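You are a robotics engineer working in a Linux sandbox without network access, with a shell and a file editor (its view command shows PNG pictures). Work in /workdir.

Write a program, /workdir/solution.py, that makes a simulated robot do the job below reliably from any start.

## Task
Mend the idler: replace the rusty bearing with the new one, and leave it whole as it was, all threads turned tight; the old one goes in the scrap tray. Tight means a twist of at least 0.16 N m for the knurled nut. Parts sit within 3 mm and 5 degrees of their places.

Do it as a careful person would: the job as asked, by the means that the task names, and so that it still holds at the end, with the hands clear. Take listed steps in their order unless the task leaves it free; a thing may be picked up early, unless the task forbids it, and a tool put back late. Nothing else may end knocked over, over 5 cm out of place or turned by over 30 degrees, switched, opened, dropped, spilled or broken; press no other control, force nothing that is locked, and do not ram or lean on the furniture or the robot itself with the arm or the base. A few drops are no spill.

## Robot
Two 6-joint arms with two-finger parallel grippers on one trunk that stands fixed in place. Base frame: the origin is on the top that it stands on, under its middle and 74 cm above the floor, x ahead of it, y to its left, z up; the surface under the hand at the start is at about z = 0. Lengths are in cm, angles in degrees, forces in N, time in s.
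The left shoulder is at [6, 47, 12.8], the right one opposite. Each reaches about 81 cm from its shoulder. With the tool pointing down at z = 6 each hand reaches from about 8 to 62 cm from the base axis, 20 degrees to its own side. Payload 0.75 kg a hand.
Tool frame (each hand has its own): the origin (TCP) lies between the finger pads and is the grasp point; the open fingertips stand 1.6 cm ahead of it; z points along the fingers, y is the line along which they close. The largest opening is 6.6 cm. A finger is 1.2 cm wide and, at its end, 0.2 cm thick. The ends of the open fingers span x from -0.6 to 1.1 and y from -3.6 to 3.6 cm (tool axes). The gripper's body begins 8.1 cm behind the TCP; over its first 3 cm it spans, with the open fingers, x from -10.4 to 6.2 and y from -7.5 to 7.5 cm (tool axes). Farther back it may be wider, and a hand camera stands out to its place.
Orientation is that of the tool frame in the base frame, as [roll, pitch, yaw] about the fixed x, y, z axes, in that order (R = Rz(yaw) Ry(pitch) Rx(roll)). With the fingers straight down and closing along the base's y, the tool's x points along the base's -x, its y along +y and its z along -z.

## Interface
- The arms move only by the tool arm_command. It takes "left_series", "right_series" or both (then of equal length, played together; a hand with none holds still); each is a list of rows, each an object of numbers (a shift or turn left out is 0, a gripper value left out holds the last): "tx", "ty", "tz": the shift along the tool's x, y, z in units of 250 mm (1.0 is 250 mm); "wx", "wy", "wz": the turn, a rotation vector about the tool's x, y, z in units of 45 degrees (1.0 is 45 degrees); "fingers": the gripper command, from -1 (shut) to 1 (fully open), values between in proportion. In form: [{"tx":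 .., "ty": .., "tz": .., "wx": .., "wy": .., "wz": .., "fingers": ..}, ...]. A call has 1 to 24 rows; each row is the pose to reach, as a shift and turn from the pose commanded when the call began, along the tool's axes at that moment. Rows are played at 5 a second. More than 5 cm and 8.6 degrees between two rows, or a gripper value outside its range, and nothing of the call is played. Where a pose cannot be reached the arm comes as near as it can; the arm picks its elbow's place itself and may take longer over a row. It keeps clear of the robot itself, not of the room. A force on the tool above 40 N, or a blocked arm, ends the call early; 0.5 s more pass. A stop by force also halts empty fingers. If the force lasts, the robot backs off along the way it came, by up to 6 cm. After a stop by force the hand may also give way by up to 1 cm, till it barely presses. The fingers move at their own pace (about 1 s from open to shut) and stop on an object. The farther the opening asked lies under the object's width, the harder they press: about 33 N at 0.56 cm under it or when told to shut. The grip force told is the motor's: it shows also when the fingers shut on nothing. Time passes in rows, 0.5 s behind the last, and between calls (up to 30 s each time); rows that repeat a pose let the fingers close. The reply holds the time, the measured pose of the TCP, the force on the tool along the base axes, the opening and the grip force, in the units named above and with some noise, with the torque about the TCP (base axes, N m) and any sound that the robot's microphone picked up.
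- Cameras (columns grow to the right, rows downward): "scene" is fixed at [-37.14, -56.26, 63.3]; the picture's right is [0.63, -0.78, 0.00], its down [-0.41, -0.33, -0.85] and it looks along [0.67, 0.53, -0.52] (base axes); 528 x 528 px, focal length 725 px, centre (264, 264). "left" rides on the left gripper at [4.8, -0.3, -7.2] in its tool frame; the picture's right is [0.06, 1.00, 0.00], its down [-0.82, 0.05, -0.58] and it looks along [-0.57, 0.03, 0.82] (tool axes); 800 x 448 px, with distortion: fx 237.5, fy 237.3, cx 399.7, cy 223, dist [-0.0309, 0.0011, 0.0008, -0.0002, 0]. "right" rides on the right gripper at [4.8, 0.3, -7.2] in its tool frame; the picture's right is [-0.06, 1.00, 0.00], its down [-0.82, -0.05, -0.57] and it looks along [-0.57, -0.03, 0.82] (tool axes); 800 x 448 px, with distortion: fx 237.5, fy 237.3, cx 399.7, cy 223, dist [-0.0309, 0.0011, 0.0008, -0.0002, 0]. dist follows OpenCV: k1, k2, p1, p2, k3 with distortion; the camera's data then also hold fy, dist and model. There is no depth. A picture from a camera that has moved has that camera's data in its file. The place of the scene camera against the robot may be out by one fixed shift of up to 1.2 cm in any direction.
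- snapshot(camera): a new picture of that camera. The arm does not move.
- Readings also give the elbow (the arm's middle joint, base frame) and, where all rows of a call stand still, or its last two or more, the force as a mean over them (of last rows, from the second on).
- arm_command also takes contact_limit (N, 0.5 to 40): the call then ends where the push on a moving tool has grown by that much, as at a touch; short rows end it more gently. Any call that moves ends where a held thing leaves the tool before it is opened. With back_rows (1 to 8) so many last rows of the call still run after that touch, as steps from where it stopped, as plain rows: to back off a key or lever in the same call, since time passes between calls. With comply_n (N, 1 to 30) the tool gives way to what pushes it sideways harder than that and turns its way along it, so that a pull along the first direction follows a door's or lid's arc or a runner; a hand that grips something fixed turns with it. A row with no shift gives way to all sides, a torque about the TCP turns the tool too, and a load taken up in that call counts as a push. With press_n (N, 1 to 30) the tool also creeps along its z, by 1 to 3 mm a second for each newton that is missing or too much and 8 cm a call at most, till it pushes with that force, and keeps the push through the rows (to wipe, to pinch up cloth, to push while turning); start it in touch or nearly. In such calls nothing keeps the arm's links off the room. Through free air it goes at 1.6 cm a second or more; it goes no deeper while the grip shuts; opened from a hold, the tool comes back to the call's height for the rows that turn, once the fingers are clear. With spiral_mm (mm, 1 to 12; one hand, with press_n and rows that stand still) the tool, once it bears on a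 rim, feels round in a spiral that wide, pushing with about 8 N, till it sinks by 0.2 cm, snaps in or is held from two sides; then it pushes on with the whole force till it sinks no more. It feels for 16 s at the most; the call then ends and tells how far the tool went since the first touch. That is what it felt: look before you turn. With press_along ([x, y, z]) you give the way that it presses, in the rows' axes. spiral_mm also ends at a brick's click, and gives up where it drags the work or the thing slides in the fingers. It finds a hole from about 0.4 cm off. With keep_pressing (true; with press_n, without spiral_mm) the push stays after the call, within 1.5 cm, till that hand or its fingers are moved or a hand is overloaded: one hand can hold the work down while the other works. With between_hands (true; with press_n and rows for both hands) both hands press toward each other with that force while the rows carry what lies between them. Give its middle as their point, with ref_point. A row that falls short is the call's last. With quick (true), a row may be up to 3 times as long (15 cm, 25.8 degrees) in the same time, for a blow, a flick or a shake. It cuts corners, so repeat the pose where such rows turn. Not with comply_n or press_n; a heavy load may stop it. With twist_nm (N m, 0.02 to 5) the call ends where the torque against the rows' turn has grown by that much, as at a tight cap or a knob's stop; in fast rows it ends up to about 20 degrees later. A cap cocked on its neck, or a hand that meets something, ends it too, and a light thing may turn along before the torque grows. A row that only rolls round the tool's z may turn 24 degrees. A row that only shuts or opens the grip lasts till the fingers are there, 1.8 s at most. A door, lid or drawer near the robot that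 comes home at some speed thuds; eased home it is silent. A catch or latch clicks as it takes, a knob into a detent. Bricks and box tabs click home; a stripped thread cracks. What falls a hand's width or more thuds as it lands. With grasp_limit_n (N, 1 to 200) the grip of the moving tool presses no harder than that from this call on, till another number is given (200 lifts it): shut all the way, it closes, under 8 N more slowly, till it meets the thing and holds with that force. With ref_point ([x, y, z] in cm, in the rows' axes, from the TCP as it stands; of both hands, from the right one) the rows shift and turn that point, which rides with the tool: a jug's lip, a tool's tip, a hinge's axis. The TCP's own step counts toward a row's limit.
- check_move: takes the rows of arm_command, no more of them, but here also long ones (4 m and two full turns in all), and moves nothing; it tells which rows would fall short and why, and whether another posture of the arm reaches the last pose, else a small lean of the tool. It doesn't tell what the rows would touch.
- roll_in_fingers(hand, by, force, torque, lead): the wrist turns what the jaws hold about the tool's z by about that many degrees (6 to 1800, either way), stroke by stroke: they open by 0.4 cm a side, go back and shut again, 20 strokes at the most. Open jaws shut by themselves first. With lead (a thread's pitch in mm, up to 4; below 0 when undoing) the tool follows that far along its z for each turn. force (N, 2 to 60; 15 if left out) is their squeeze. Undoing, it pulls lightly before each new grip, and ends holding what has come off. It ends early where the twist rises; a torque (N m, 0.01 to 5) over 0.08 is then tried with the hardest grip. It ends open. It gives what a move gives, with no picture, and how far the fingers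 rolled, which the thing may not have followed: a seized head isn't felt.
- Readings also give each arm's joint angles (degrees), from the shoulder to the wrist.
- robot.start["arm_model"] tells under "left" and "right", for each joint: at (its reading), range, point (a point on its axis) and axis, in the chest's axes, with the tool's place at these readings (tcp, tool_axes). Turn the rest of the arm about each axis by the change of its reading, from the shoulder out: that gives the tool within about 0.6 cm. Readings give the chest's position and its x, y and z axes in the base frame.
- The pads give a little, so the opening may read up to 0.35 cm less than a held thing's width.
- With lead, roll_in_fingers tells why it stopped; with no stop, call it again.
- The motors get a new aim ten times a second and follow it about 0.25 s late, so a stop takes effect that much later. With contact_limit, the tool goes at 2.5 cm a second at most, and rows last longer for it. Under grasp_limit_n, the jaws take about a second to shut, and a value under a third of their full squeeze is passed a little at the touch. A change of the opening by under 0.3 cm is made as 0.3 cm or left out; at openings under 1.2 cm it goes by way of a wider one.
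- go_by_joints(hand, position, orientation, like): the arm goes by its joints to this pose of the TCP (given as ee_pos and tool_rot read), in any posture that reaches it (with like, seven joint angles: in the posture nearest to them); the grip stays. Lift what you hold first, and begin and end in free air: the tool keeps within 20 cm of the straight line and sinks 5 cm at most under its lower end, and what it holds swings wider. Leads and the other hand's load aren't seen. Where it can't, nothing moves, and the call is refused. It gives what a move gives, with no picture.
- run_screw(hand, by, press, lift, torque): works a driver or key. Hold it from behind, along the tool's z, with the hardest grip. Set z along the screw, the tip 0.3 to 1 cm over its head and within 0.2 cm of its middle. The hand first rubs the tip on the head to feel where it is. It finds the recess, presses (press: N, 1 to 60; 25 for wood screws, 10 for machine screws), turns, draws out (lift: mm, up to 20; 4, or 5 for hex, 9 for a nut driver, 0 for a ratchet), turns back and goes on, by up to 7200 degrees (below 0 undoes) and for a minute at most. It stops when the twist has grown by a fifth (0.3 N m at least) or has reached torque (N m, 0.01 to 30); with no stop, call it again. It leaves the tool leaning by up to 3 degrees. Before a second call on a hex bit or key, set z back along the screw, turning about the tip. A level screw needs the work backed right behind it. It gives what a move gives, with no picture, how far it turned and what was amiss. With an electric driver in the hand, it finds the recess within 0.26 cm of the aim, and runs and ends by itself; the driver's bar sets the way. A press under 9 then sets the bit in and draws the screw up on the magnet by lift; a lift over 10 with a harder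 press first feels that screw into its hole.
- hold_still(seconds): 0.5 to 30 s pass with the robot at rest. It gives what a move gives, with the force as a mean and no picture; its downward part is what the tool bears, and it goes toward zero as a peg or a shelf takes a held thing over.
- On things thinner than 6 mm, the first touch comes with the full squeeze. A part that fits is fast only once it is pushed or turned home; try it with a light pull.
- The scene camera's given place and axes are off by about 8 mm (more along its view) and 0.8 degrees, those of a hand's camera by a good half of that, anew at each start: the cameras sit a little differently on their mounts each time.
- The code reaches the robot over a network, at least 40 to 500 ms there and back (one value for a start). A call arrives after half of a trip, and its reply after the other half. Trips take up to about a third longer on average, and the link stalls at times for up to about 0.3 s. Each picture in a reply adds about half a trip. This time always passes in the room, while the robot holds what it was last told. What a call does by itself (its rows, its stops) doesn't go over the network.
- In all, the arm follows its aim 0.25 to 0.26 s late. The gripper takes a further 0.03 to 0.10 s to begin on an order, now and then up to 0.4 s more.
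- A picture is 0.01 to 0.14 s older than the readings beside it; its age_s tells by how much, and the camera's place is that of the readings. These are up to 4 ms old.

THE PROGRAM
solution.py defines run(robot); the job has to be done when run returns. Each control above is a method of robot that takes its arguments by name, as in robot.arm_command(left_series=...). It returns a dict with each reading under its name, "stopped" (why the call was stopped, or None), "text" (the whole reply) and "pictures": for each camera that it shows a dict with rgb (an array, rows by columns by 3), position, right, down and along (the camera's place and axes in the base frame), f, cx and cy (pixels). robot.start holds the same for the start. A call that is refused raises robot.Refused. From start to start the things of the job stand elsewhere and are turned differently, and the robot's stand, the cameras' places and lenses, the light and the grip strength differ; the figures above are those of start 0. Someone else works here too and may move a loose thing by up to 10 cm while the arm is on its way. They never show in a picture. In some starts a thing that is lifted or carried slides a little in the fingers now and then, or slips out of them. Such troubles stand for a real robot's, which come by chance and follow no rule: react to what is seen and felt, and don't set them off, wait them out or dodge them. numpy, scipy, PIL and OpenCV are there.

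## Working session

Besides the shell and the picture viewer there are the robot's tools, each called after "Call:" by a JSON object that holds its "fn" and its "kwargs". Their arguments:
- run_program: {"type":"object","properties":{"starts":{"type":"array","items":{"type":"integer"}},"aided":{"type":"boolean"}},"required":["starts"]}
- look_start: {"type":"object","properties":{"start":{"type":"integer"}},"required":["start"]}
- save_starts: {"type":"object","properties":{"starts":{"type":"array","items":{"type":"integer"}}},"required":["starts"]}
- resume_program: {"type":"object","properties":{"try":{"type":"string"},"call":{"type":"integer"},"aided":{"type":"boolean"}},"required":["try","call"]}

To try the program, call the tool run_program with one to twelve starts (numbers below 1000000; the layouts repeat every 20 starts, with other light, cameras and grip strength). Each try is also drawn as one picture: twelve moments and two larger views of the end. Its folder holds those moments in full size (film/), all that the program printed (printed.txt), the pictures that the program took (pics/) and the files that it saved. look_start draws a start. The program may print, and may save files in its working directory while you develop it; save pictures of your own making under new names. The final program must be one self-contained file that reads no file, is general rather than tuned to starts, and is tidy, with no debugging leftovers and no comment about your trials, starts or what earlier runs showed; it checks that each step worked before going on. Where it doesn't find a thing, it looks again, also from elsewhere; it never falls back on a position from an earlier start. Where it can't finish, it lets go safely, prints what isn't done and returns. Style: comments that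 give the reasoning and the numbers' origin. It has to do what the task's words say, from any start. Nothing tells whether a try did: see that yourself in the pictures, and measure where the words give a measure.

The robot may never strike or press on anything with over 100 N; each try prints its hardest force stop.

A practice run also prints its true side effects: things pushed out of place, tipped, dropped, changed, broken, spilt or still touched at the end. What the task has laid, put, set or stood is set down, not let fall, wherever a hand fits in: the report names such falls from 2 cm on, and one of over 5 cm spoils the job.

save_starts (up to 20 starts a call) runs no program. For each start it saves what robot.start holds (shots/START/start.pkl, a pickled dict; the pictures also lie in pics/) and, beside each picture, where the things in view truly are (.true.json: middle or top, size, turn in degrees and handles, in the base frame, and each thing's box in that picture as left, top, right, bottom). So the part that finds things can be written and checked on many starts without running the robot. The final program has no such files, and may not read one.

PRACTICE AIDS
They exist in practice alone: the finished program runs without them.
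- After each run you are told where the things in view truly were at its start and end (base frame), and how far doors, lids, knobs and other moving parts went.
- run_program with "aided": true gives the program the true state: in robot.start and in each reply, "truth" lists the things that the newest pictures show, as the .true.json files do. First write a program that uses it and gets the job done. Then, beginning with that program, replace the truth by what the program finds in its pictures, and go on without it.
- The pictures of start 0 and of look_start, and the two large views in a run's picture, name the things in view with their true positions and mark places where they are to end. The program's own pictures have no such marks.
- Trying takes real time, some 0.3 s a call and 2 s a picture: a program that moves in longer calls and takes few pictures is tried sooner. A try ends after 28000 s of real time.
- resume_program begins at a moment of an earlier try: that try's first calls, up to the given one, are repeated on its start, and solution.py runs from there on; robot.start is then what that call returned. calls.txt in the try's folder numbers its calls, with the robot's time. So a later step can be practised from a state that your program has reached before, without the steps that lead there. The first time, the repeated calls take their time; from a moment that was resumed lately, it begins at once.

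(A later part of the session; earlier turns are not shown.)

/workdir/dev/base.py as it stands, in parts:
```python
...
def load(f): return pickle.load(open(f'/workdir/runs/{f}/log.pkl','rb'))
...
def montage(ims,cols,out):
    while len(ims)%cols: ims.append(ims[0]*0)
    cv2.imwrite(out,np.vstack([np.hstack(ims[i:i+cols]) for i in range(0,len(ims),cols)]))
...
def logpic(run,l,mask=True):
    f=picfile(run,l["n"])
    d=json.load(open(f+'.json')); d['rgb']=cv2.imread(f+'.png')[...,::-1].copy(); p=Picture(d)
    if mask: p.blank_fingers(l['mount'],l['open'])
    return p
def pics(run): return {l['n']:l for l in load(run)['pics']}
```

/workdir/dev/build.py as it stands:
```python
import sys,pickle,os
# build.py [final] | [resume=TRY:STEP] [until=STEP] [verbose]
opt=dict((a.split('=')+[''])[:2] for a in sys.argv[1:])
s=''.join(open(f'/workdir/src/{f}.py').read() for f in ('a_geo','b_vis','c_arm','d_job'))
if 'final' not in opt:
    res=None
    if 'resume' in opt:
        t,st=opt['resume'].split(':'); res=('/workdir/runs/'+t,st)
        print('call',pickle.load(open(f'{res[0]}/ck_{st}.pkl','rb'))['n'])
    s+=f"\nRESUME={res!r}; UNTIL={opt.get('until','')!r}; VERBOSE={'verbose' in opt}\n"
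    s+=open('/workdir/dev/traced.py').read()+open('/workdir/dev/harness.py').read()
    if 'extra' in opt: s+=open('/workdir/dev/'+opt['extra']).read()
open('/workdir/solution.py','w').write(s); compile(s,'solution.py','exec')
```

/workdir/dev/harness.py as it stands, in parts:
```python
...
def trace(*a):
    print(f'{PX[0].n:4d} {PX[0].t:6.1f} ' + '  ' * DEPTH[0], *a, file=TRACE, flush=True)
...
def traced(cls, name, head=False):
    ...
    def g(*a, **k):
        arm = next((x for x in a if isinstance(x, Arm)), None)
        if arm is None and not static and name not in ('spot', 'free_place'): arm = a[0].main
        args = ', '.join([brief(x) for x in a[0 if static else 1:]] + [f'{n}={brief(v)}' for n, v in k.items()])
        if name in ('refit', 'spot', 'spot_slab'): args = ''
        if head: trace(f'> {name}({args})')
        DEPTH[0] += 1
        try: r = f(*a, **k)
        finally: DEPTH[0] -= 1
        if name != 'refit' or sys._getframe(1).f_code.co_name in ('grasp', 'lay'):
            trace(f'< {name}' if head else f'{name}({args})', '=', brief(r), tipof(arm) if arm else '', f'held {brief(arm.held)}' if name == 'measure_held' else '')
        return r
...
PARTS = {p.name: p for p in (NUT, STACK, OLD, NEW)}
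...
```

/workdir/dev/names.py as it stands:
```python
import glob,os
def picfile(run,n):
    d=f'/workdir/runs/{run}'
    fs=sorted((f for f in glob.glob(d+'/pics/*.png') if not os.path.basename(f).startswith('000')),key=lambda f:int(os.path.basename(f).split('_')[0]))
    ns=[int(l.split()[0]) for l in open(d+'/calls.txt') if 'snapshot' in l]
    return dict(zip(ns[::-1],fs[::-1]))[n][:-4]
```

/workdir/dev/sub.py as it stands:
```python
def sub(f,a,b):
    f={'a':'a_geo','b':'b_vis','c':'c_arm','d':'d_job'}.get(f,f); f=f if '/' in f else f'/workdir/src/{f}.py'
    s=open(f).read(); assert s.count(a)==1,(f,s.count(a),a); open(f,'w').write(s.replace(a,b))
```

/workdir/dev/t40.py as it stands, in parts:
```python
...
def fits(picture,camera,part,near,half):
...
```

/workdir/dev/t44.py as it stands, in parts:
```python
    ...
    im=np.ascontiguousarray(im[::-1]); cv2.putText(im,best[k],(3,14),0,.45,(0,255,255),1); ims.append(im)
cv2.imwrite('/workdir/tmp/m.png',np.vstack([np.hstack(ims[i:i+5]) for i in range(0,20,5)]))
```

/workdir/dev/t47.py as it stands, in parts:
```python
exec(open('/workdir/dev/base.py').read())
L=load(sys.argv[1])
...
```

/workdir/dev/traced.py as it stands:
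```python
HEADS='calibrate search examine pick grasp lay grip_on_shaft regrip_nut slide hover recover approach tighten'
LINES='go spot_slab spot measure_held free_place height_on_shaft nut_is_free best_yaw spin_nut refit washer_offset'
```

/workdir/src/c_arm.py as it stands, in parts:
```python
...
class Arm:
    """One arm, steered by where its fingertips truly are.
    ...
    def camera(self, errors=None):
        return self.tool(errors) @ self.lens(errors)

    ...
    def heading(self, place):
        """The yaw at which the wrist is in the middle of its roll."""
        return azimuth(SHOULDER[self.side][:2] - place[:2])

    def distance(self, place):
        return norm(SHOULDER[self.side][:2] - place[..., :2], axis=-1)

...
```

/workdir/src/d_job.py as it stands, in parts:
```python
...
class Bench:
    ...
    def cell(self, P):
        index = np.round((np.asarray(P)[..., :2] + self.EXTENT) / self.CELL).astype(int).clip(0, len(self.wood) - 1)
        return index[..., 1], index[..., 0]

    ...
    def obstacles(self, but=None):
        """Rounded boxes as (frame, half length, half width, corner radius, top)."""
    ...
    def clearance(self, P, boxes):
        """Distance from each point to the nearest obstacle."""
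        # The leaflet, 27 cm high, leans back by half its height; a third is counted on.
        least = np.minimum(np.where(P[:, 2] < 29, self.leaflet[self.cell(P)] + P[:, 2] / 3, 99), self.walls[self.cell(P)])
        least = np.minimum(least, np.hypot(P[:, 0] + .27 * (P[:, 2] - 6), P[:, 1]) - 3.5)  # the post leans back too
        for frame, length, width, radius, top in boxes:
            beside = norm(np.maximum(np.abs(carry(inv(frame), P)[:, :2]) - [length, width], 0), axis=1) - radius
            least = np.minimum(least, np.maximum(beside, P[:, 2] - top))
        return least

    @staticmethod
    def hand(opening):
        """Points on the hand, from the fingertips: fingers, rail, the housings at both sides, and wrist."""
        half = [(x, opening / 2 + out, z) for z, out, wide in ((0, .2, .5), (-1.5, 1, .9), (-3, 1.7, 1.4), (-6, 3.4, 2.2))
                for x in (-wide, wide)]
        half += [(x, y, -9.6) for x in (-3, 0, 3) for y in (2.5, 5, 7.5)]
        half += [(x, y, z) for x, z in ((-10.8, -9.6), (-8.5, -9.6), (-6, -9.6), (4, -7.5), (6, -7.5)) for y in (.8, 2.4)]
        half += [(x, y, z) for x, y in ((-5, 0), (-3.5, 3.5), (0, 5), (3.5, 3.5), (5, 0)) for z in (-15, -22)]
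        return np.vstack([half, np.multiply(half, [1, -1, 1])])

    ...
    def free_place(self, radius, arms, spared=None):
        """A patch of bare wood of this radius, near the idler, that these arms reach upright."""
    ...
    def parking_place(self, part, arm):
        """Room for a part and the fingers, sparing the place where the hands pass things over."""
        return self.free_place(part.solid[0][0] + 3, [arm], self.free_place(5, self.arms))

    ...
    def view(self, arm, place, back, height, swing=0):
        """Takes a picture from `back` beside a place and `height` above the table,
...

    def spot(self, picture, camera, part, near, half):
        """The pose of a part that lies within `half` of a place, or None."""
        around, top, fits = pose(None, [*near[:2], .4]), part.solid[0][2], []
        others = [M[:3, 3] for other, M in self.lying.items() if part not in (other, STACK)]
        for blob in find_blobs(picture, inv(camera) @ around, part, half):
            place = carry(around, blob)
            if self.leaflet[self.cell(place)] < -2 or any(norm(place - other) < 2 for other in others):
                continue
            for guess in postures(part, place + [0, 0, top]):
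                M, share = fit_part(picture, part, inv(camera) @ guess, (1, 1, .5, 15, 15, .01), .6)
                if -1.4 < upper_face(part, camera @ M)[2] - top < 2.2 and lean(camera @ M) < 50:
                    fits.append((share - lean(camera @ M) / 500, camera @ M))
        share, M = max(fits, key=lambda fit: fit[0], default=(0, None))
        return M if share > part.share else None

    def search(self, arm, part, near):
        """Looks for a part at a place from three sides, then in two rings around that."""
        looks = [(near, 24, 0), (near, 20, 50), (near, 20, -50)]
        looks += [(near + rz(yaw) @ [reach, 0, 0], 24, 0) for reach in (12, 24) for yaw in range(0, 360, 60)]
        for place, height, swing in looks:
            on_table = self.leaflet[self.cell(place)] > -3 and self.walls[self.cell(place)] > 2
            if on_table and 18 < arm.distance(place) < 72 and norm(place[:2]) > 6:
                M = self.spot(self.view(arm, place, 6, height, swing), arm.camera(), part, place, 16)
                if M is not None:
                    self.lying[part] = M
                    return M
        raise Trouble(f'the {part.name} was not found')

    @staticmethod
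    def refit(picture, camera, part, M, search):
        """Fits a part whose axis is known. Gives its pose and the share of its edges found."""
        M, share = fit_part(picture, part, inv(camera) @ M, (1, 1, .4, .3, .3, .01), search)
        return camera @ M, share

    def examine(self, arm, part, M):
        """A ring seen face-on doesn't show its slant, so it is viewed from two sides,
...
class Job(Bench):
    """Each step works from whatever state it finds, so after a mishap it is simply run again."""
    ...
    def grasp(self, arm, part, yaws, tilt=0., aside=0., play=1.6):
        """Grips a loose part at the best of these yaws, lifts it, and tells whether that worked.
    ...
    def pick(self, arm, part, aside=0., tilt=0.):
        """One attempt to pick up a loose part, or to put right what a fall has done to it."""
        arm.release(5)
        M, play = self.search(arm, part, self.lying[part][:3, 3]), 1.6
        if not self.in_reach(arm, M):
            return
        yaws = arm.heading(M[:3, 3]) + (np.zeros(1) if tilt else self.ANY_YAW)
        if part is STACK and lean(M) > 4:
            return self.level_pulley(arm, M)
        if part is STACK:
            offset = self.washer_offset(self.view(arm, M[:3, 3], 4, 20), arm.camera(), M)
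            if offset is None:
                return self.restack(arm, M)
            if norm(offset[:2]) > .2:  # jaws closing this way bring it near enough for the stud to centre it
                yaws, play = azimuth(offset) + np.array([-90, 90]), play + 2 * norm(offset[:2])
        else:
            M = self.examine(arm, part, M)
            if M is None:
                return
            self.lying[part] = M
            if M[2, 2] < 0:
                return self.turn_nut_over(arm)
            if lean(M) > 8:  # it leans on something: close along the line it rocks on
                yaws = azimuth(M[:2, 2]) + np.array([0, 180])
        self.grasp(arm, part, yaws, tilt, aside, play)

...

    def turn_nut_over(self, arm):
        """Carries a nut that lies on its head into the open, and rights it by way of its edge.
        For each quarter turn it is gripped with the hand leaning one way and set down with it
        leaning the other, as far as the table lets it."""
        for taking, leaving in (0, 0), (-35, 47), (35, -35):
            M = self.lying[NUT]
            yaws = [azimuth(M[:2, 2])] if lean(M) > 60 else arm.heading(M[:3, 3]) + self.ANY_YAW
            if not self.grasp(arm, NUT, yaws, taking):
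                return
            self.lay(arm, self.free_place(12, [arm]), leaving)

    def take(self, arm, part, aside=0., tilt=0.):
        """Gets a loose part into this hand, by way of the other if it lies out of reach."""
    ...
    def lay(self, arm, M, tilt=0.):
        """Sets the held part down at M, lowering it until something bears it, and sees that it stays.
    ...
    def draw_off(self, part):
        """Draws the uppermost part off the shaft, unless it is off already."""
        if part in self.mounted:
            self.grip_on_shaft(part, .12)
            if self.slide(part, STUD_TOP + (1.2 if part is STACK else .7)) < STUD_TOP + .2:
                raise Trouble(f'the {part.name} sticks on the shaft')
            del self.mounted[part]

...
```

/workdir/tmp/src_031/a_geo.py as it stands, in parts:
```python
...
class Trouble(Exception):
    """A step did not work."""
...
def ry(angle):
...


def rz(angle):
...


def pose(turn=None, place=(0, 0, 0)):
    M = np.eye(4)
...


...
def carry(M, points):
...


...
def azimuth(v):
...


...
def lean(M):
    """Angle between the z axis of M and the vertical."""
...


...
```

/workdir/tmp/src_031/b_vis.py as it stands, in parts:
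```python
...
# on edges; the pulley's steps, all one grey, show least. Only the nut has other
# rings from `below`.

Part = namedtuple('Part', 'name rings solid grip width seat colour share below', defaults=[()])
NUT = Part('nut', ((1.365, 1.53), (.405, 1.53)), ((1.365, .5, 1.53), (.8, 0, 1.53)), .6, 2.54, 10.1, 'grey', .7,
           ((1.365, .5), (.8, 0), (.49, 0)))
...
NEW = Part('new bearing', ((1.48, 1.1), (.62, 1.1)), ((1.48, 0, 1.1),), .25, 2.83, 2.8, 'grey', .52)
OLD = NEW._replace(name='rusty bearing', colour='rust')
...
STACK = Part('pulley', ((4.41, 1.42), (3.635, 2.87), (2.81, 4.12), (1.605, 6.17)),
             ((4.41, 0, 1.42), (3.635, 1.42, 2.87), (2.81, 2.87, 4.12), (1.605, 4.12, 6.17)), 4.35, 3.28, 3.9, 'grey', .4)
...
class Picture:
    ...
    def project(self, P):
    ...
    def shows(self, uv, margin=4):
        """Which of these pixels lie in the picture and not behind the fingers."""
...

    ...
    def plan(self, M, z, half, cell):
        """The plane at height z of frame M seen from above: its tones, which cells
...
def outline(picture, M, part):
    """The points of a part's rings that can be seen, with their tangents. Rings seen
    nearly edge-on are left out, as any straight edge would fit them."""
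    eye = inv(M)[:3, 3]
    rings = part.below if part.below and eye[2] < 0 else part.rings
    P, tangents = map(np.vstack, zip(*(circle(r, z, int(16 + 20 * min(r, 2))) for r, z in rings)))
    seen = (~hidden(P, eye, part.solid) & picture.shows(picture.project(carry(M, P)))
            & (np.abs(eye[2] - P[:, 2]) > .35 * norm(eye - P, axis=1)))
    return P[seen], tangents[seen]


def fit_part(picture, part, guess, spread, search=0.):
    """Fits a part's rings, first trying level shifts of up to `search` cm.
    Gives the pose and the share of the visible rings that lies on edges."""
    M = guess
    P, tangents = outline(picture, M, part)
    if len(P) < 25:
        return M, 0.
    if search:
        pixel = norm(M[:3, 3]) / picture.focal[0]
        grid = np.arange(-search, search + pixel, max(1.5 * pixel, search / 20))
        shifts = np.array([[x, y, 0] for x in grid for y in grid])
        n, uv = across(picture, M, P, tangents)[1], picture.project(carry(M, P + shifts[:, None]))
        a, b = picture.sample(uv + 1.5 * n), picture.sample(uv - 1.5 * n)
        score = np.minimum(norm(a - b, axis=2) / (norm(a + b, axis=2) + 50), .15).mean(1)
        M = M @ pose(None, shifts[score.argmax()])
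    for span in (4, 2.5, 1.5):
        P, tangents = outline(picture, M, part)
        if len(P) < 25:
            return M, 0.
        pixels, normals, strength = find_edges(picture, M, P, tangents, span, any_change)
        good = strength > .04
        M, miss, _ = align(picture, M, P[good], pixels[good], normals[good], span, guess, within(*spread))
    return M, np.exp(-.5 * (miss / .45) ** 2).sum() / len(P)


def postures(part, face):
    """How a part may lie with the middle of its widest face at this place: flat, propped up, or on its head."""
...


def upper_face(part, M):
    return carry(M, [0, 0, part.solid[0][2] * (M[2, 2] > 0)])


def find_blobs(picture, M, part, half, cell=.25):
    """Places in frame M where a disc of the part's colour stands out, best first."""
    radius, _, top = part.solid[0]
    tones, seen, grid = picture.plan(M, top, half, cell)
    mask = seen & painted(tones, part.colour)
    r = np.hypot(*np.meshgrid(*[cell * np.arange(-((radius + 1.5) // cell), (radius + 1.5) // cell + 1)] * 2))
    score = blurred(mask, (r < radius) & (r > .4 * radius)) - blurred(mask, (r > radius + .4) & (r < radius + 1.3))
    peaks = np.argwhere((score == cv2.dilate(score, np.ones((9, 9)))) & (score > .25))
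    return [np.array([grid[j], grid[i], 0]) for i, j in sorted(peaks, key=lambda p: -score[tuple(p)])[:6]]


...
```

```bash
cd /workdir && python3 - <<'E'
exec(open('/workdir/dev/sub.py').read())
sub('b','''def upper_face(part, M):
    return carry(M, [0, 0, part.solid[0][2] * (M[2, 2] > 0)])
''','''def on_edge(part, place):
    """How a part may stand on its edge, with its middle at this place."""
    return [pose(rz(yaw) @ ry(90), place) @ pose(None, [0, 0, -np.mean(part.solid[0][1:])]) for yaw in range(0, 360, 30)]


def upper_face(part, M):
    return carry(M, [0, 0, part.solid[0][2] * (M[2, 2] > 0)])
''')
sub('d','''    def spot(self, picture, camera, part, near, half):
        """The pose of a part that lies within `half` of a place, or None."""''','''    def spot(self, picture, camera, near, part, guesses):
        """The share and the pose of the best fit of a part within 16 cm of a place."""''')
sub('d','''part, half):
            place = carry''','''part, 16):
            place = carry''')
sub('d','''for guess in postures(part, place + [0, 0, top]):''','''for guess in guesses(part, place + [0, 0, top]):''')
sub('d','''                if -1.4 < upper_face(part, camera @ M)[2] - top < 2.2 and lean(camera @ M) < 50:
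                    fits.append((share - lean(camera @ M) / 500, camera @ M))
        share, M = max(fits, key=lambda fit: fit[0], default=(0, None))
        return M if share > part.share else None
''','''                askew = abs(lean(camera @ M) - 90 * (guesses is on_edge))
                if -1.4 < upper_face(part, camera @ M)[2] - top < 2.2 and askew < 50:
                    fits.append((share - askew / 500, camera @ M))
        return max(fits, key=lambda fit: fit[0], default=(0, None))
''')
sub('d','''        """Looks for a part at a place from three sides, then in two rings around that."""
        looks = [''','''        """Looks for a part at a place from three sides, then in two rings around that.
        If it lies nowhere, the same pictures are searched for it standing on its edge."""
        views, looks = [], [''')
sub('d','''                M = self.spot(self.view(arm, place, 6, height, swing), arm.camera(), part, place, 16)
                if M is not None:
                    self.lying[part] = M
                    return M
        raise Trouble(f'the {part.name} was not found')
''','''                views.append((self.view(arm, place, 6, height, swing), arm.camera(), place))
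                share, M = self.spot(*views[-1], part, postures)
                if share > part.share:
                    break
        else:
            share, M = max((self.spot(*view, part, on_edge) for view in views), key=lambda fit: fit[0], default=(0, None))
        if share <= part.share:
            raise Trouble(f'the {part.name} was not found')
        self.lying[part] = M
        return M
''')
sub('d','''    def turn_nut_over(self, arm):
        """Carries a nut that lies on its head into the open, and rights it by way of its edge.
        For each quarter turn it is gripped with the hand leaning one way and set down with it
        leaning the other, as far as the table lets it."""
        for taking, leaving in (0, 0), (-35, 47), (35, -35):
            M = self.lying[NUT]
            yaws = [azimuth(M[:2, 2])] if lean(M) > 60 else arm.heading(M[:3, 3]) + self.ANY_YAW
            if not self.grasp(arm, NUT, yaws, taking):
''','''    def turn_upright(self, arm, part):
        """Rights a part that stands on its edge. A nut on its head is first carried into the open
        and stood on its edge. To turn a part it is gripped with the hand leaning one way and set
        down with it leaning the other, as far as the table lets it."""
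        stages = [(0, 0), (-35, 47), (35, -35)] if lean(self.lying[part]) < 60 else [(20, -35)]
        for taking, leaving in stages:
            M = self.lying[part]
            yaws = [azimuth(M[:2, 2])] if lean(M) > 60 else arm.heading(M[:3, 3]) + self.ANY_YAW
            if not self.grasp(arm, part, yaws, taking):
''')
sub('d','''                return self.turn_nut_over(arm)''','''                return self.turn_upright(arm, part)''')
sub('d','''        else:
            M = self.examine(arm, part, M)''','''        elif lean(M) > 60:
            return self.turn_upright(arm, part)
        else:
            M = self.examine(arm, part, M)''')
E
grep -n "spot(" src/d_job.py
cat > dev/exp16.py <<'E'

def sc(self):
    arm = self.main
    if not ONCE: raise SystemError
    ONCE.pop()
    self.draw_off(OLD)
    for part in OLD, NEW, NUT:
        try:
            self.take(arm, part); self.lay(arm, self.free_place(12, [arm]))
            self.grasp(arm, part, arm.heading(self.lying[part][:3, 3]) + self.ANY_YAW, -35)
            self.lay(arm, self.free_place(12, [arm]), 47)
            self.lying[part] = pose(None, self.lying[part][:3, 3] * [1, 1, 0] + [2, 1, 0])
            trace('===== edge', part.name); print('edge', part.name, PX[0].n, end=' ')
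            self.take(arm, part); print('got', PX[0].n, end='; ')
            self.lay(arm, self.parking_place(part, arm))
        except Trouble: pass
ONCE = [1]
Job.scrap_old_bearing = sc
E
python3 dev/build.py resume=031_start126:scrap until=scrap extra=exp16.py
```

```text
248:    def spot(self, picture, camera, near, part, guesses):
272:                share, M = self.spot(*views[-1], part, postures)
276:            share, M = max((self.spot(*view, part, on_edge) for view in views), key=lambda fit: fit[0], default=(0, None))
call 168
```

Call:
{"fn": "resume_program", "kwargs": {"try": "031_start126", "call": 168, "aided": true}}

```text
start 126: the program ran to its end; ended at 1132 s after 385 calls; force stops 2, the hardest at 44 N; side effects: none; picture: runs/036_start126/film.png
truly, at the start (base frame, cm): idler bracket middle [23.3, 1.7, 5.5], turned -159.0 degrees; new bearing middle [34.4, 37.9, 1.5], turned -13.0 degrees; step pulley middle [23.3, 1.7, 6.4], turned -159.0 degrees; flanged bush middle [23.3, 1.7, 8.4], turned -159.0 degrees; end washer middle [23.3, 1.7, 9.9], turned -159.0 degrees; knurled nut middle [23.3, 1.7, 10.9], turned -159.0 degrees; scrap top [29.8, -23.5, 0.4], turned -92.0 degrees; scrap tray middle [29.8, -23.5, 1.3], turned -92.0 degrees; pulley leaflet middle [49.3, -1.4, 13.3], turned -89.0 degrees; spares board middle [30.0, 36.5, 0.8], turned -91.0 degrees
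truly, at the end (base frame, cm): idler bracket middle [23.3, 1.8, 5.5], turned -159.0 degrees; new bearing middle [1.1, 17.8, 1.4], turned 52.0 degrees; step pulley middle [17.7, 21.1, 2.5], turned 115.0 degrees; flanged bush middle [17.7, 21.1, 4.5], turned 115.0 degrees; end washer middle [17.6, 21.1, 6.0], turned 115.0 degrees; knurled nut middle [30.7, 17.2, 0.8], turned -1.0 degrees; rusty bearing middle [48.2, 33.6, 1.4], turned 12.0 degrees; scrap top [29.8, -23.5, 0.4], turned -92.0 degrees; spares board middle [30.0, 36.5, 0.8], turned -91.0 degrees; pulley leaflet middle [50.4, -1.5, 13.3], turned -90.0 degrees; scrap tray middle [29.8, -23.5, 1.3], turned -92.0 degrees
scrap@168 edge rusty bearing 245 [286: the rusty bearing was not found] edge new bearing 364 [396: the new bearing was not found] edge nut 461 got 539; DONE 553 1131.7 left wall 1193 cpu 17
```

```bash
cd /workdir && grep -E "TRUE (knurl|new|rusty)|=====|STOPPED|TROUBLE|SOUND|spot\(|< search|refit|< grasp" runs/036_start126/trace.txt | awk '$1>215' | sed -E 's/ +/ /g; s/tip.*//; s/TRUE //' | grep -v "(0,None)" | cut -c1-100 | head -190 | paste -sd'|' | fold -w 4000
```

```text
 221 465.6 rusty bearing [48.8, 33.3, 0.6] 0 0| 221 465.6 refit() = ([49.14 32.94 0.27]/0.1,0.71) | 224 472.6 refit() = ([49.2 32.92 0.42]/0.1,0.80) | 226 475.9 refit() = ([49.24 32.93 0.34]/0.1,0.85) | 228 479.2 refit() = ([49.27 32.91 0.3 ]/0.1,0.84) | 231 484.2 rusty bearing [48.8, 33.3, 2.6] 0 0| 231 484.2 < grasp = True | 234 493.9 rusty bearing [48.6, 33.6, 3.9] 82 0| 245 510.6 rusty bearing [48.2, 33.6, 1.4] 90 0| 245 510.6 refit() = ([48.64 32.7 1.65]/90.0,0.72) | 245 510.6 ===== edge rusty bearing| 249 522.4 spot() = (0.37,[48.48 34.1 0.58]/37.3) | 251 526.6 spot() = (0.34,[48.72 32.99 0.81]/38.6) | 253 531.9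 spot() = (0.41,[48.47 33.66 0.55]/2.3) | 256 540.5 spot() = (0.34,[48.48 33.43 0.31]/2.7) | 258 546.7 spot() = (0.76,[48.65 34.38 0.63]/37.2) | 258 546.7 < search = [48.65 34.38 0.63]/37.2 | 265 565.7 spot() = (0.35,[48.3 33.9 0.59]/25.3) | 267 569.9 spot() = (0.29,[48.54 32.96 0.67]/35.6) | 269 575.4 spot() = (0.44,[48.35 34.1 0.9 ]/35.5) | 272 583.9 spot() = (0.34,[48.74 32.85 0.87]/36.9) | 276 592.6 spot() = (0.37,[49.16 34.03 0.62]/45.4) | 278 595.6 spot() = (0.33,[48.91 33.22 0.51]/37.9) | 280 599.0 spot() = (0.20,[49.1 33.06 0.45]/25.6) | 286 611.0 spot() = (0.00,[47.85 33.88 1.5 ]/90.0) | 286 611.0 spot() = (0.00,[47.85 33.88 1.5 ]/90.0) | 286 611.0 spot() = (0.00,[48.1 33.13 1.5 ]/90.0) | 286 611.0 spot() = (0.00,[47.85 34.03 1.5 ]/90.0) | 286 611.0 spot() = (0.39,[49. 33.09 1.52]/78.4) | 286 611.0 spot() = (0.32,[48.8 33.48 1.45]/88.3) | 286 611.0 spot() = (0.00,[47.85 33.99 1.5 ]/90.0) | 286 611.0 TROUBLE the rusty bearing was not found| 289 616.4 spot() = (0.89,[34.63 37.69 1.17]/4.5) | 289 616.4 < search = [34.63 37.69 1.17]/4.5 | 297 636.1 refit() = ([34.69 37.69 1.19]/0.1,0.77) | 299 639.3 refit() = ([34.7 37.7 1.19]/0.2,0.78) | 301 642.5 refit() = ([34.72 37.66 1.12]/0.2,0.76) | 304 647.5 new bearing [34.3, 37.9, 3.3] 0 0| 304 647.5 < grasp = True | 307 656.5 new bearing [1.5, 18.0, 3.1] 1 0| 319 674.1 new bearing [1.5, 18.0, 0.6] 0 0| 319 674.1 refit() = ([ 1.85 17.85 -0.1 ]/0.0,0.71) | 322 680.5 refit() = ([ 1.93 17.86 -0.04]/0.0,0.73) | 324 683.7 refit() = ([ 1.93 17.87 -0.02]/0.0,0.65) | 333 698.5 STOPPED stopped in row 3 (left hand): the force on the tool passed its limit at 40 N (the| 335 700.0 refit() = ([ 1.94 17.89 -0.02]/0.0,0.60) | 343 711.9 STOPPED stopped in row 3 (left hand): the force on the tool passed its limit at 44 N (the| 346 714.8 refit()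 = ([ 1.95 17.89 -0.02]/0.0,0.60) | 349 719.9 new bearing [1.9, 18.0, 2.4] 1 0| 349 719.9 < grasp = True | 352 729.9 new bearing [1.4, 18.3, 3.9] 82 0| 364 747.5 new bearing [1.1, 17.8, 1.4] 90 0| 364 747.5 refit() = ([ 1.83 17.32 1.53]/90.0,0.68) | 364 747.5 ===== edge new bearing| 368 759.4 spot() = (0.28,[13.56 21.45 0.4 ]/26.7) | 370 763.8 spot() = (0.32,[ 0.8 17.78 0.11]/33.4) | 372 769.2 spot() = (0.27,[ 0.93 17.92 0.29]/35.7) | 374 774.2 spot() = (0.29,[ 1.63 16.73 0.51]/36.2) | 376 777.3 spot() = (0.26,[16.11 23.2 0.53]/6.1) | 378 780.8 spot() = (0.18,[-17.65 15.42 0.32]/4.0) | 380 784.0 spot() = (0.21,[-23.15 32.75 0.38]/11.3) | 382 789.2 spot() = (0.41,[0.34 3.03 0.47]/21.6) | 386 798.7 spot() = (0.30,[-4.04 0.08 0.35]/4.2) | 388 802.4 spot() = (0.35,[41.99 3.76 0.46]/6.5) | 393 815.1 spot() = (0.40,[-0.03 3.37 0.51]/24.7) | 396 822.7 spot() = (0.33,[29.62 1.25 0.58]/49.9) | 396 822.7 spot() = (0.25,[14.88 21.38 1.23]/88.1) | 396 822.7 spot() = (0.00,[ 0.53 17.57 1.5 ]/90.0) | 396 822.7 spot() = (0.29,[ 0.35 17.03 1.71]/87.9) | 396 822.7 spot() = (0.32,[ 0.32 17.36 1.47]/89.4) | 396 822.7 spot() = (0.13,[18.85 17.94 1.28]/88.9) | 396 822.7 spot() = (0.14,[-18. 14.3 2.1]/83.4) | 396 822.7 spot() = (0.29,[-22.85 33.63 1.41]/89.5) | 396 822.7 spot() = (0.40,[-3.09 -6.56 0.84]/76.4) | 396 822.7 spot() = (0.37,[-4.34 0. 1.15]/86.6) | 396 822.7 spot() = (0.40,[42.32 3.26 1.99]/85.4) | 396 822.7 spot() = (0.20,[-23.41 -16.8 0.27]/88.1) | 396 822.7 spot() = (0.33,[ 0.67 -4.77 1.53]/87.9) | 396 822.7 TROUBLE the new bearing was not found| 399 
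829.0 spot() = (0.98,[27.75 18.02 0.19]/2.7) | 399 829.0 < search = [27.75 18.02 0.19]/2.7 | 401 834.9 knurled nut [24.1, 11.9, 0.8] 0 -129.0| 407 849.6 spot() = (0.97,[24.44 11.68 -0.02]/1.1) | 407 849.6 < search = [24.44 11.68 -0.02]/1.1 | 414 868.0 refit() = ([24.35 11.71 0.02]/0.0,0.93) | 416 871.1 refit() = ([24.37 11.73 0.02]/0.0,0.83) | 418 874.1 refit() = ([24.37 11.7 0.01]/0.0,0.70) | 421 879.2 knurled nut [24.0, 12.1, 2.5] 1 -129.0| 421 879.2 < grasp = True | 423 883.0 knurled nut [30.8, 18.3, 3.3] 0 -116.0| 436 901.9 knurled nut [30.7, 18.3, 0.8] 0 -116.0| 436 901.9 refit() = ([30.97 17.98 0.01]/0.0,0.82) | 439 907.5 refit() = ([31. 18.02 0.14]/0.0,0.96) | 441 910.6 refit() = ([30.97 18.02 0.12]/0.0,0.90) | 443 913.7 refit() = ([30.99 17.99 0.1 ]/0.0,0.83) | 446 918.6 knurled nut [30.6, 18.3, 2.8] 0 -116.0| 446 918.6 < grasp = True | 449 928.1 knurled nut [31.0, 18.6, 3.8] 82 152.0| 461 945.8 knurled nut [30.9, 18.6, 1.3] 90 146.0| 461 945.8 refit() = ([30.72 17.6 1.32]/89.9,0.46) | 461 945.8 ===== edge nut| 465 958.1 spot() = (0.33,[40.53 16.99 0.73]/29.3) | 467 962.5 spot() = (0.37,[31.22 19.67 0.5 ]/22.4) | 469 968.1 spot() = (0.31,[41.08 15.45 1. ]/27.0) | 471 973.7 spot() = (0.25,[43.01 3.23 0.66]/30.7) | 473 977.2 spot() = (0.41,[32.57 19.52 0.57]/32.2) | 475 980.5 spot() = (0.41,[41.14 16.97 0.24]/17.7) | 477 983.7 spot() = (0.13,[18.36 18.19 0.33]/8.9) | 479 987.3 spot() = (0.32,[41.58 15.93 0.55]/5.7) | 481 990.5 spot() = (0.18,[40.71 18.04 0.66]/39.1) | 483 995.4 spot() = (0.23,[61.75 18.93 0.11]/17.5) | 487 1004.6 spot() = (0.40,[ 1.88 16.65 0.17]/48.5) | 489 1008.6 spot() = (0.37,[26.2 0.67 1.49]/21.2) | 489 1008.6 spot() = (0.43,[42.68 17.44 2.18]/89.8) | 489 1008.6 spot() = (0.37,[42.66 18.17 2.16]/86.6) | 489 1008.6 spot() = (0.36,[43.39 18.1 0.76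]/88.4) | 489 1008.6 spot() = (0.33,[41.32 3.33 2.63]/87.4) | 489 1008.6 spot() = (0.72,[30.89 17.75 1.54]/89.9) | 489 1008.6 spot() = (0.42,[43.04 16.82 1.89]/86.0) | 489 1008.6 spot() = (0.00,[14.2 19.35 1.93]/90.0) | 489 1008.6 spot() = (0.36,[42.52 10.87 2.15]/89.7) | 489 1008.6 spot() = (0.18,[53.67 23.18 2.3 ]/85.4) | 489 1008.6 spot() = (0.34,[42.77 17.61 1.76]/84.3) | 489 1008.6 spot() = (0.34,[ 0.66 16.31 2.13]/88.5) | 489 1008.6 spot() = (0.18,[4.31 0.41 1.72]/83.5) | 489 1008.6 < search = [30.89 17.75 1.54]/89.9 | 493 1021.1 refit() = ([30.76 17.65 1.29]/89.8,0.78) | 499 1030.1 refit() = ([30.75 17.65 1.31]/89.8,0.55) | 504 1037.6 refit() = ([30.78 17.64 1.32]/89.8,0.46) | 507 1042.7 knurled nut [30.9, 18.7, 3.3] 90 146.0| 507 1042.7 < grasp = True | 510 1053.8 knurled nut [31.0, 18.7, 3.5] 36 -4.0| 521 1071.0 knurled nut [31.4, 19.1, 0.8] 0 2.0| 521 1071.0 refit() = ([31.68 18.87 0.14]/0.0,0.95) | 525 1081.6 spot() = (0.99,[31.66 18.91 0.11]/1.4) | 525 1081.6 < search = [31.66 18.91 0.11]/1.4 | 532 1100.0 refit() = ([31.71 18.89 0.02]/0.0,0.87) | 534 1103.2 refit() = ([31.74 18.89 0.05]/0.1,0.78) | 536 1106.4 refit() = ([31.75 18.88 0.02]/0.0,0.61) | 539 1111.3 knurled nut [31.3, 19.1, 2.6] 0 1.0| 539 1111.3 < grasp = True | 541 1113.6 knurled nut [30.6, 17.3, 3.3] 0 -1.0| 553 1131.7 knurled nut [30.7, 17.2, 0.8] 0 -1.0| 553 1131.7 refit() = ([30.97 16.96 0. ]/0.0,0.84) 
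```

```bash
cd /workdir && cat > dev/t48.py <<'E'
exec(open('/workdir/dev/base.py').read())
run='036_start126'; ims=[]
for lo,hi,at in (246,259,[48.7,33.25,1.5]),(365,397,[1.5,17.75,1.5]),(462,490,[31.3,18.4,1.4]):
  k=0
  for n,l in pics(run).items():
    if not lo<n<hi: continue
    p=logpic(run,l); c=p.project(carry(inv(l['cam']),[at]))[0]
    if not p.shows(c[None])[0] or k>=6: continue
    sc,half=4,28; k+=1
    A=np.array([[sc,0,sc*(half-c[0])],[0,sc,sc*(half-c[1])]],float)
    im=cv2.warpAffine(np.uint8(p.image[...,::-1]).copy(),A,(2*half*sc,)*2,flags=cv2.INTER_CUBIC)
    cv2.putText(im,f"{n} {np.round(l['cam'][:3,3]-at)}",(3,14),0,.45,(0,255,255),1); ims.append(im)
  ims+=[ims[0]*0]*(6-k)
montage(ims,6,'/workdir/tmp/m.png')
E
python3 dev/t48.py
```

```text
(no output)
```

View /workdir/tmp/m.png

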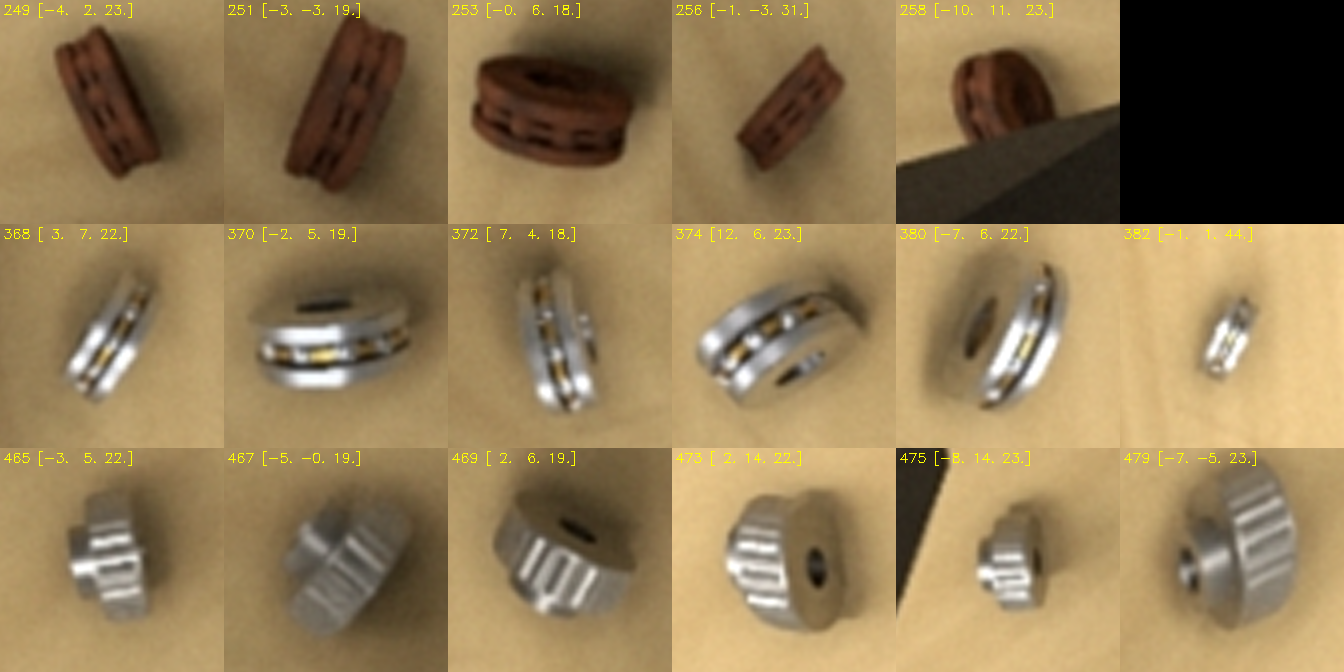

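```bash
cd /workdir && python3 - <<'E'
exec(open('/workdir/dev/sub.py').read())
sub('b','''rings from `below`.
''','''rings from `below`. A ring counts where the sine of its `slant` to the view is large enough.
''')
sub('b','''share below', defaults=[()])''','''share below slant', defaults=[(), .35])''')
sub('b','''> .35 * norm(eye - P, axis=1)))''','''> part.slant * norm(eye - P, axis=1)))''')
sub('b','''def upper_face(part, M):''','''def rims_of(part):
    """A part on its edge shows from above as a band between its two rims; its faces mirror the table."""
    radius, low, high = part.solid[0]
    return part._replace(rings=((radius, low), (radius, high)) + part.below[1:2], below=(), slant=0, share=.5)


def upper_face(part, M):''')
E
sed -n 1,14p dev/t44.py; cat > dev/t50.py <<'E'
exec(open('/workdir/dev/base.py').read()); exec(open('/workdir/src/c_arm.py').read()); exec(open('/workdir/src/d_job.py').read())
def restore(run,step):
    S=pickle.load(open(f'/workdir/runs/{run}/ck_{step}.pkl','rb')); PARTS={p.name:p for p in (NUT,STACK,OLD,NEW)}
    job = Job.__new__(Job); arms = {h: Arm.__new__(Arm) for h in S['arms']}
    dec = lambda e: PARTS[e[1]] if e[0] == 'part' else arms[e[1]] if e[0] == 'arm' else [dec(x) for x in e[1]] if e[0] == 'list' else {dec(k): dec(x) for k, x in e[1]} if e[0] == 'dict' else e[1]
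    for h, a in arms.items(): a.__dict__.update({k: dec(v) for k, v in S['arms'][h].items()})
    job.__dict__.update({k: dec(v) for k, v in S['job'].items()}); return job
for run,ck,part,lo,hi,at in (('036_start126','scrap',OLD,246,287,[48.7,33.25]),('036_start126','scrap',NEW,365,397,[1.5,17.75]),('036_start126','scrap',NUT,462,490,[31.3,18.4]),('035_start105','nuton',NUT,453,480,[52.4,2.8])):
    job=restore(run,ck); job.lying={k:v for k,v in job.lying.items() if k is STACK}
    T,F=[],[]
    for n,l in pics(run).items():
        if not lo<n<hi: continue
        cam=l['cam']; c=cam[:3,3]-cam[:3,2]*cam[2,3]/cam[2,2]; c=(c+cam[:3,3])/2
        s,M=job.spot(logpic(run,l),cam,c,rims_of(part),on_edge)
        if M is None: continue
        if norm(M[:2,3]-at)<2: T.append(f'{s:.2f}@{azimuth(M[:2,2]):.0f}/{lean(M):.0f}/z{M[2,3]:.1f}')
        else: F.append(f'{s:.2f}@{M[0,3]:.0f},{M[1,3]:.0f}')
    print(part.name,'TRUE',*T,'\n   FALSE',*F)
E
python3 dev/t50.py
```

```text
import pickle,sys,glob,re
exec(''.join(open(f'/workdir/src/{f}.py').read() for f in ('a_geo','b_vis','c_arm','d_job')))
h=open('/workdir/dev/harness.py').read(); exec(h[h.index('PARTS ='):h.index('SHORT =')])
np.set_printoptions(precision=1,suppress=True,linewidth=200)
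best={}
for f in sorted(glob.glob('/workdir/runs/0[23]*/ck_nutoff.pkl')):
    run=f.split('/')[-2]; best[int(re.search(r'start(\d+)',run)[1])%20]=run
ims=[]
for k in range(20):
    J=restore(None,pickle.load(open(f'/workdir/runs/{best[k]}/ck_nutoff.pkl','rb')))
    import json; J.scene_eye=np.array(json.load(open(f'/workdir/runs/{best[k]}/pics/000_scene.json'))['position']); J.chart_walls()
    im=np.zeros(J.wood.shape+(3,),np.uint8); im[J.wood]=(90,160,200); im[J.leaflet<0]=(255,255,255); im[J.walls<0]=im[J.walls<0]//2+(0,0,70)
    def c(p): return tuple(np.int32((np.array(p[:2])+70)*2))
    J.lying[NUT]=J.parking_place(NUT,J.main); del J.mounted[NUT]; J.lying[STACK]=J.parking_place(STACK,J.main); del J.mounted[STACK]
rusty bearing TRUE 0.42@96/87/z0.9 0.41@-90/90/z1.0 0.83@-77/89/z1.1 0.42@-60/90/z1.5 0.90@103/90/z1.2 0.81@103/89/z1.4 0.39@89/87/z1.3 0.42@-65/86/z1.3 0.35@-91/88/z0.2 0.88@-78/90/z1.2 0.38@126/88/z1.1 0.86@102/90/z0.7 0.65@-78/89/z1.4 0.28@116/83/z1.5 
   FALSE
new bearing TRUE 0.56@144/85/z1.5 0.41@149/88/z0.6 0.48@-38/86/z0.2 
   FALSE 0.55@29,18 0.31@15,24 0.26@-19,37 0.59@-17,1 0.68@-5,-0 0.54@-4,1 0.37@42,2 0.55@-19,12 0.42@28,0
nut TRUE 0.66@55/90/z1.1 0.75@56/90/z0.9 
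   FALSE 0.43@43,12 0.44@42,17 0.41@43,15 0.46@43,17 0.37@21,20 0.40@42,17 0.42@56,23 0.32@62,18 0.24@62,31 0.60@1,17 0.44@26,-0
nut TRUE 0.71@163/88/z1.0 0.42@-176/85/z1.7 
   FALSE 0.39@53,-10 0.38@46,7 0.39@40,-3 0.34@54,19 0.60@54,19 0.41@45,6 0.51@61,-20 0.55@53,20 0.30@3,-2 0.28@45,2
```

```bash
cd /workdir && python3 - <<'E'
exec(open('/workdir/dev/sub.py').read())
sub('b','''        shifts = np.array([[x, y, 0] for x in grid for y in grid])''','''        shifts = np.array([[a, b, 0] if part.slant else [0, a, b] for a in grid for b in grid])''')
s=open('/workdir/dev/t50.py').read()
s=s.replace('''    for n,l in pics(run).items():
''','''    V=[(logpic(run,l),l['cam']) for n,l in pics(run).items() if lo<n<hi]
    for n,l in pics(run).items():
''').replace('''        if M is None: continue
''','''        if M is None: continue
        s=np.mean(sorted(job.refit(*v,rims_of(part),M,1.)[1] for v in V)[-4:])
''')
open('/workdir/dev/t50.py','w').write(s)
E
time python3 dev/t50.py
```

```text
rusty bearing TRUE 0.87@102/90/z1.2 0.46@88/87/z0.4 0.86@-77/89/z1.1 0.72@102/87/z2.2 0.86@-77/90/z1.2 0.43@-90/88/z1.6 0.45@-90/88/z0.8 0.86@-78/90/z1.1 0.45@89/89/z0.8 0.88@-78/90/z1.2 0.46@122/89/z1.6 0.88@102/90/z0.7 0.87@103/89/z1.3 0.59@99/84/z0.4 
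   FALSE
new bearing TRUE 0.49@-36/85/z1.4 0.42@153/85/z1.2 
   FALSE 0.43@-5,3 0.43@29,18 0.26@19,25 0.22@-19,13 0.39@-17,1 0.30@-2,-13 0.62@5,-4 0.33@20,22 0.33@3,1 0.42@2,-2
nut TRUE 0.52@54/84/z0.2 0.68@55/90/z1.1 0.69@56/90/z0.9 
   FALSE 0.44@49,18 0.26@19,25 0.55@43,20 0.29@18,18 0.40@43,20 0.26@57,22 0.23@62,18 0.23@61,28 0.36@2,17 0.35@26,-0
nut TRUE 0.36@-176/86/z1.7 
   FALSE 0.27@55,-11 0.35@46,7 0.28@39,-5 0.20@57,-7 0.32@54,19 0.29@49,-3 0.31@45,6 0.36@61,-20 0.33@53,20 0.24@4,-1 0.33@44,2
real	0m18.204s
user	0m18.262s
sys	0m0.144s
```

```bash
cd /workdir && python3 - <<'E'
exec(open('/workdir/dev/sub.py').read())
s=open('/workdir/src/d_job.py').read(); o=open('/workdir/tmp/src_031/d_job.py').read()
a,b=s.index('    def spot(self'),s.index('    @staticmethod\n    def refit')
new='''    def spot(self, picture, camera, part, near):
        """The pose of a part that lies near a place, or None."""
        top, fits = part.solid[0][2], []
        others = [M[:3, 3] for other, M in self.lying.items() if part not in (other, STACK)]
        for place in find_blobs(picture, camera, part, near):
            if self.leaflet[self.cell(place)] < -2 or any(norm(place - other) < 2 for other in others):
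                continue
            for guess in postures(part, place + [0, 0, top]):
                M, share = fit_part(picture, part, inv(camera) @ guess, (1, 1, .5, 15, 15, .01), .6)
                if -1.4 < upper_face(part, camera @ M)[2] - top < 2.2 and lean(camera @ M) < 50:
                    fits.append((share - lean(camera @ M) / 500, camera @ M))
        return best(fits, part.share)

    def spot_on_edge(self, views, part):
        """The pose of a part that stands on its edge, or None. Many straight
        edges would fit it too, so only the open table is searched."""
        fits = []
        for picture, camera, near in views:
            for place in find_blobs(picture, camera, part, near):
                if self.clearance(place[None], self.obstacles(part)) > 1:
                    for guess in on_edge(part, place):
                        M, share = fit_part(picture, rims_of(part), inv(camera) @ guess, (.1, 1, 1, 15, 1, .01), .8)
                        fits.append((share, camera @ M))
        return best(fits, .45)

    def search(self, arm, part, near):
        """Looks for a part at a place from three sides, then in two rings around that."""
        views, looks = [], [(near, 24, 0), (near, 20, 50), (near, 20, -50)]
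        looks += [(near + rz(yaw) @ [reach, 0, 0], 24, 0) for reach in (12, 24) for yaw in range(0, 360, 60)]
        for place, height, swing in looks:
            on_table = self.leaflet[self.cell(place)] > -3 and self.walls[self.cell(place)] > 2
            if on_table and 18 < arm.distance(place) < 72 and norm(place[:2]) > 6:
                picture = self.view(arm, place, 6, height, swing)
                views.append((picture, arm.camera(), place))
                M = self.spot(picture, arm.camera(), part, place)
                if M is not None:
                    break
        else:
            M = self.spot_on_edge(views, part)
        if M is None:
            raise Trouble(f'the {part.name} was not found')
        self.lying[part] = M
        return M

'''
open('/workdir/src/d_job.py','w').write(s[:a]+new+s[b:])
sub('b','''def find_blobs(picture, M, part, half, cell=.25):
    """Places in frame M where a disc of the part's colour stands out, best first."""
    radius, _, top = part.solid[0]
    tones, seen, grid = picture.plan(M, top, half, cell)''','''def find_blobs(picture, camera, part, near, cell=.25):
    """Places within 16 cm of `near` where a disc of the part's colour stands out, best first."""
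    radius, _, top = part.solid[0]
    around = pose(None, [*near[:2], .4])  # midway between the table and the board's top
    tones, seen, grid = picture.plan(inv(camera) @ around, top, 16, cell)''')
sub('b','''    return [np.array([grid[j], grid[i], 0]) for i, j in sorted(peaks, key=lambda p: -score[tuple(p)])[:6]]
''','''    return [carry(around, [grid[j], grid[i], 0]) for i, j in sorted(peaks, key=lambda p: -score[tuple(p)])[:6]]


def best(fits, least):
    """Of (share, pose) pairs, the pose with the greatest share, or None if that is too small."""
    return max([(least, None)] + fits, key=lambda fit: fit[0])[1]
''')
sub('b','''    """How a part may stand on its edge, with its middle at this place."""
    return [pose(rz(yaw) @ ry(90), place) @ pose(None, [0, 0, -np.mean(part.solid[0][1:])]) for yaw in range(0, 360, 30)]''','''    """How a part may stand on its edge at this place on the table."""
    radius, low, high = part.solid[0]
    return [pose(rz(yaw), [*place[:2], 0]) @ pose(ry(90), [-(low + high) / 2, 0, radius]) for yaw in range(0, 360, 20)]''')
E
cat > dev/jb.py <<'E'
exec(open('/workdir/dev/base.py').read()); exec(open('/workdir/src/c_arm.py').read()); exec(open('/workdir/src/d_job.py').read())
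h=open('/workdir/dev/harness.py').read(); exec(h[h.index('PARTS ='):h.index('SHORT =')])
def job_at(run,step): return restore(None,pickle.load(open(f'/workdir/runs/{run}/ck_{step}.pkl','rb')))
E
cat > dev/t50.py <<'E'
exec(open('/workdir/dev/jb.py').read())
_b=best
def best(fits,least):
    fits=sorted(fits,key=lambda f:-f[0]); print('  ',*[f'{s:.2f}@{M[0,3]:.1f},{M[1,3]:.1f}/{azimuth(M[:2,2]):.0f}' for s,M in fits[:6]], 'false',[(round(s,2),np.round(M[:2,3])) for s,M in fits if norm(M[:2,3]-at)>2.5][:1]); return _b(fits,least)
for run,ck,part,lo,hi,at in (('036_start126','scrap',OLD,246,287,[48.7,33.25]),('036_start126','scrap',NEW,365,397,[1.5,17.75]),('036_start126','scrap',NUT,462,490,[31.3,18.4]),('035_start105','nuton',NUT,453,480,[52.4,2.8])):
    job=job_at(run,ck)
    V=[(logpic(run,l),l['cam'],l['cam'][:3,3]-.5*l['cam'][:3,2]*l['cam'][2,3]/l['cam'][2,2]) for n,l in pics(run).items() if lo<n<hi]
    print(part.name); job.spot_on_edge(V,part)
E
time python3 dev/t50.py
```

```text
rusty bearing
   0.87@48.8,32.7/104 0.87@48.8,32.7/104 0.87@48.6,33.8/-77 0.87@48.6,33.8/-76 0.86@48.8,32.7/103 0.86@48.7,32.7/102 false []
new bearing
   0.50@1.6,17.6/143 0.49@0.7,18.2/-37 0.46@-5.8,-12.0/149 0.46@-6.2,-12.5/141 0.46@-6.5,-11.0/-25 0.46@2.3,17.8/145 false [(np.float64(0.46), array([ -6., -12.]))]
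nut
   0.72@31.0,17.7/55 0.66@30.9,17.7/54 0.65@30.9,17.7/54 0.63@30.9,17.7/55 0.63@30.9,17.7/55 0.59@1.6,17.5/141 false [(np.float64(0.59), array([ 2., 18.]))]
nut
   0.52@48.0,-1.3/-104 0.45@47.4,-1.3/-81 0.45@49.0,-1.8/-139 0.44@47.4,-1.3/-80 0.43@47.7,-3.3/82 0.42@48.7,-2.9/157 false [(np.float64(0.52), array([48., -1.]))]
real	0m7.644s
user	0m7.749s
sys	0m0.092s
```

```bash
cd /workdir && sed -i 's/for part in OLD, NEW, NUT:/for part in NEW, OLD:/; s/    self.draw_off(OLD)/    pass/; s/            self.take(arm, part); self.lay(arm, self.free_place(12/            self.draw_off(part); self.take(arm, part); self.lay(arm, self.free_place(12/' dev/exp16.py && sed -i "s/spot_slab spot /spot_slab spot spot_on_edge /" dev/traced.py && sed -i "s/name not in ('spot', 'free_place')/name not in ('spot', 'spot_on_edge', 'free_place')/" dev/harness.py && python3 dev/build.py resume=031_start126:scrap until=scrap extra=exp16.py
```

```text
call 168
```

Call:
{"fn": "resume_program", "kwargs": {"try": "031_start126", "call": 168, "aided": true}}

```text
start 126: the program ran to its end; ended at 904 s after 280 calls; force stops 1, the hardest at 40 N; side effects: none; picture: runs/037_start126/film.png
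truly, at the start (base frame, cm): idler bracket middle [23.3, 1.7, 5.5], turned -159.0 degrees; new bearing middle [34.4, 37.9, 1.5], turned -13.0 degrees; step pulley middle [23.3, 1.7, 6.4], turned -159.0 degrees; flanged bush middle [23.3, 1.7, 8.4], turned -159.0 degrees; end washer middle [23.3, 1.7, 9.9], turned -159.0 degrees; knurled nut middle [23.3, 1.7, 10.9], turned -159.0 degrees; scrap top [29.8, -23.5, 0.4], turned -92.0 degrees; scrap tray middle [29.8, -23.5, 1.3], turned -92.0 degrees; pulley leaflet middle [49.3, -1.4, 13.3], turned -89.0 degrees; spares board middle [30.0, 36.5, 0.8], turned -91.0 degrees
truly, at the end (base frame, cm): idler bracket middle [23.1, 2.1, 5.5], turned -163.0 degrees; new bearing middle [48.4, 33.7, 1.4], turned -167.0 degrees; step pulley middle [17.7, 21.1, 2.5], turned 115.0 degrees; flanged bush middle [17.7, 21.1, 4.5], turned 115.0 degrees; end washer middle [17.6, 21.1, 6.0], turned 115.0 degrees; knurled nut middle [27.6, 18.2, 0.8], turned -129.0 degrees; rusty bearing middle [33.7, 14.1, 0.6], turned -162.0 degrees; scrap top [29.8, -23.5, 0.4], turned -92.0 degrees; pulley leaflet middle [49.3, -1.4, 13.3], turned -89.0 degrees; spares board middle [30.0, 36.5, 0.8], turned -91.0 degrees; scrap tray middle [29.8, -23.5, 1.3], turned -92.0 degrees
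scrap@168 edge new bearing 243 [252: the left arm did not get to [53. 38. 22.]] edge rusty bearing 346 got 434; DONE 448 903.6 left wall 867 cpu 7
```

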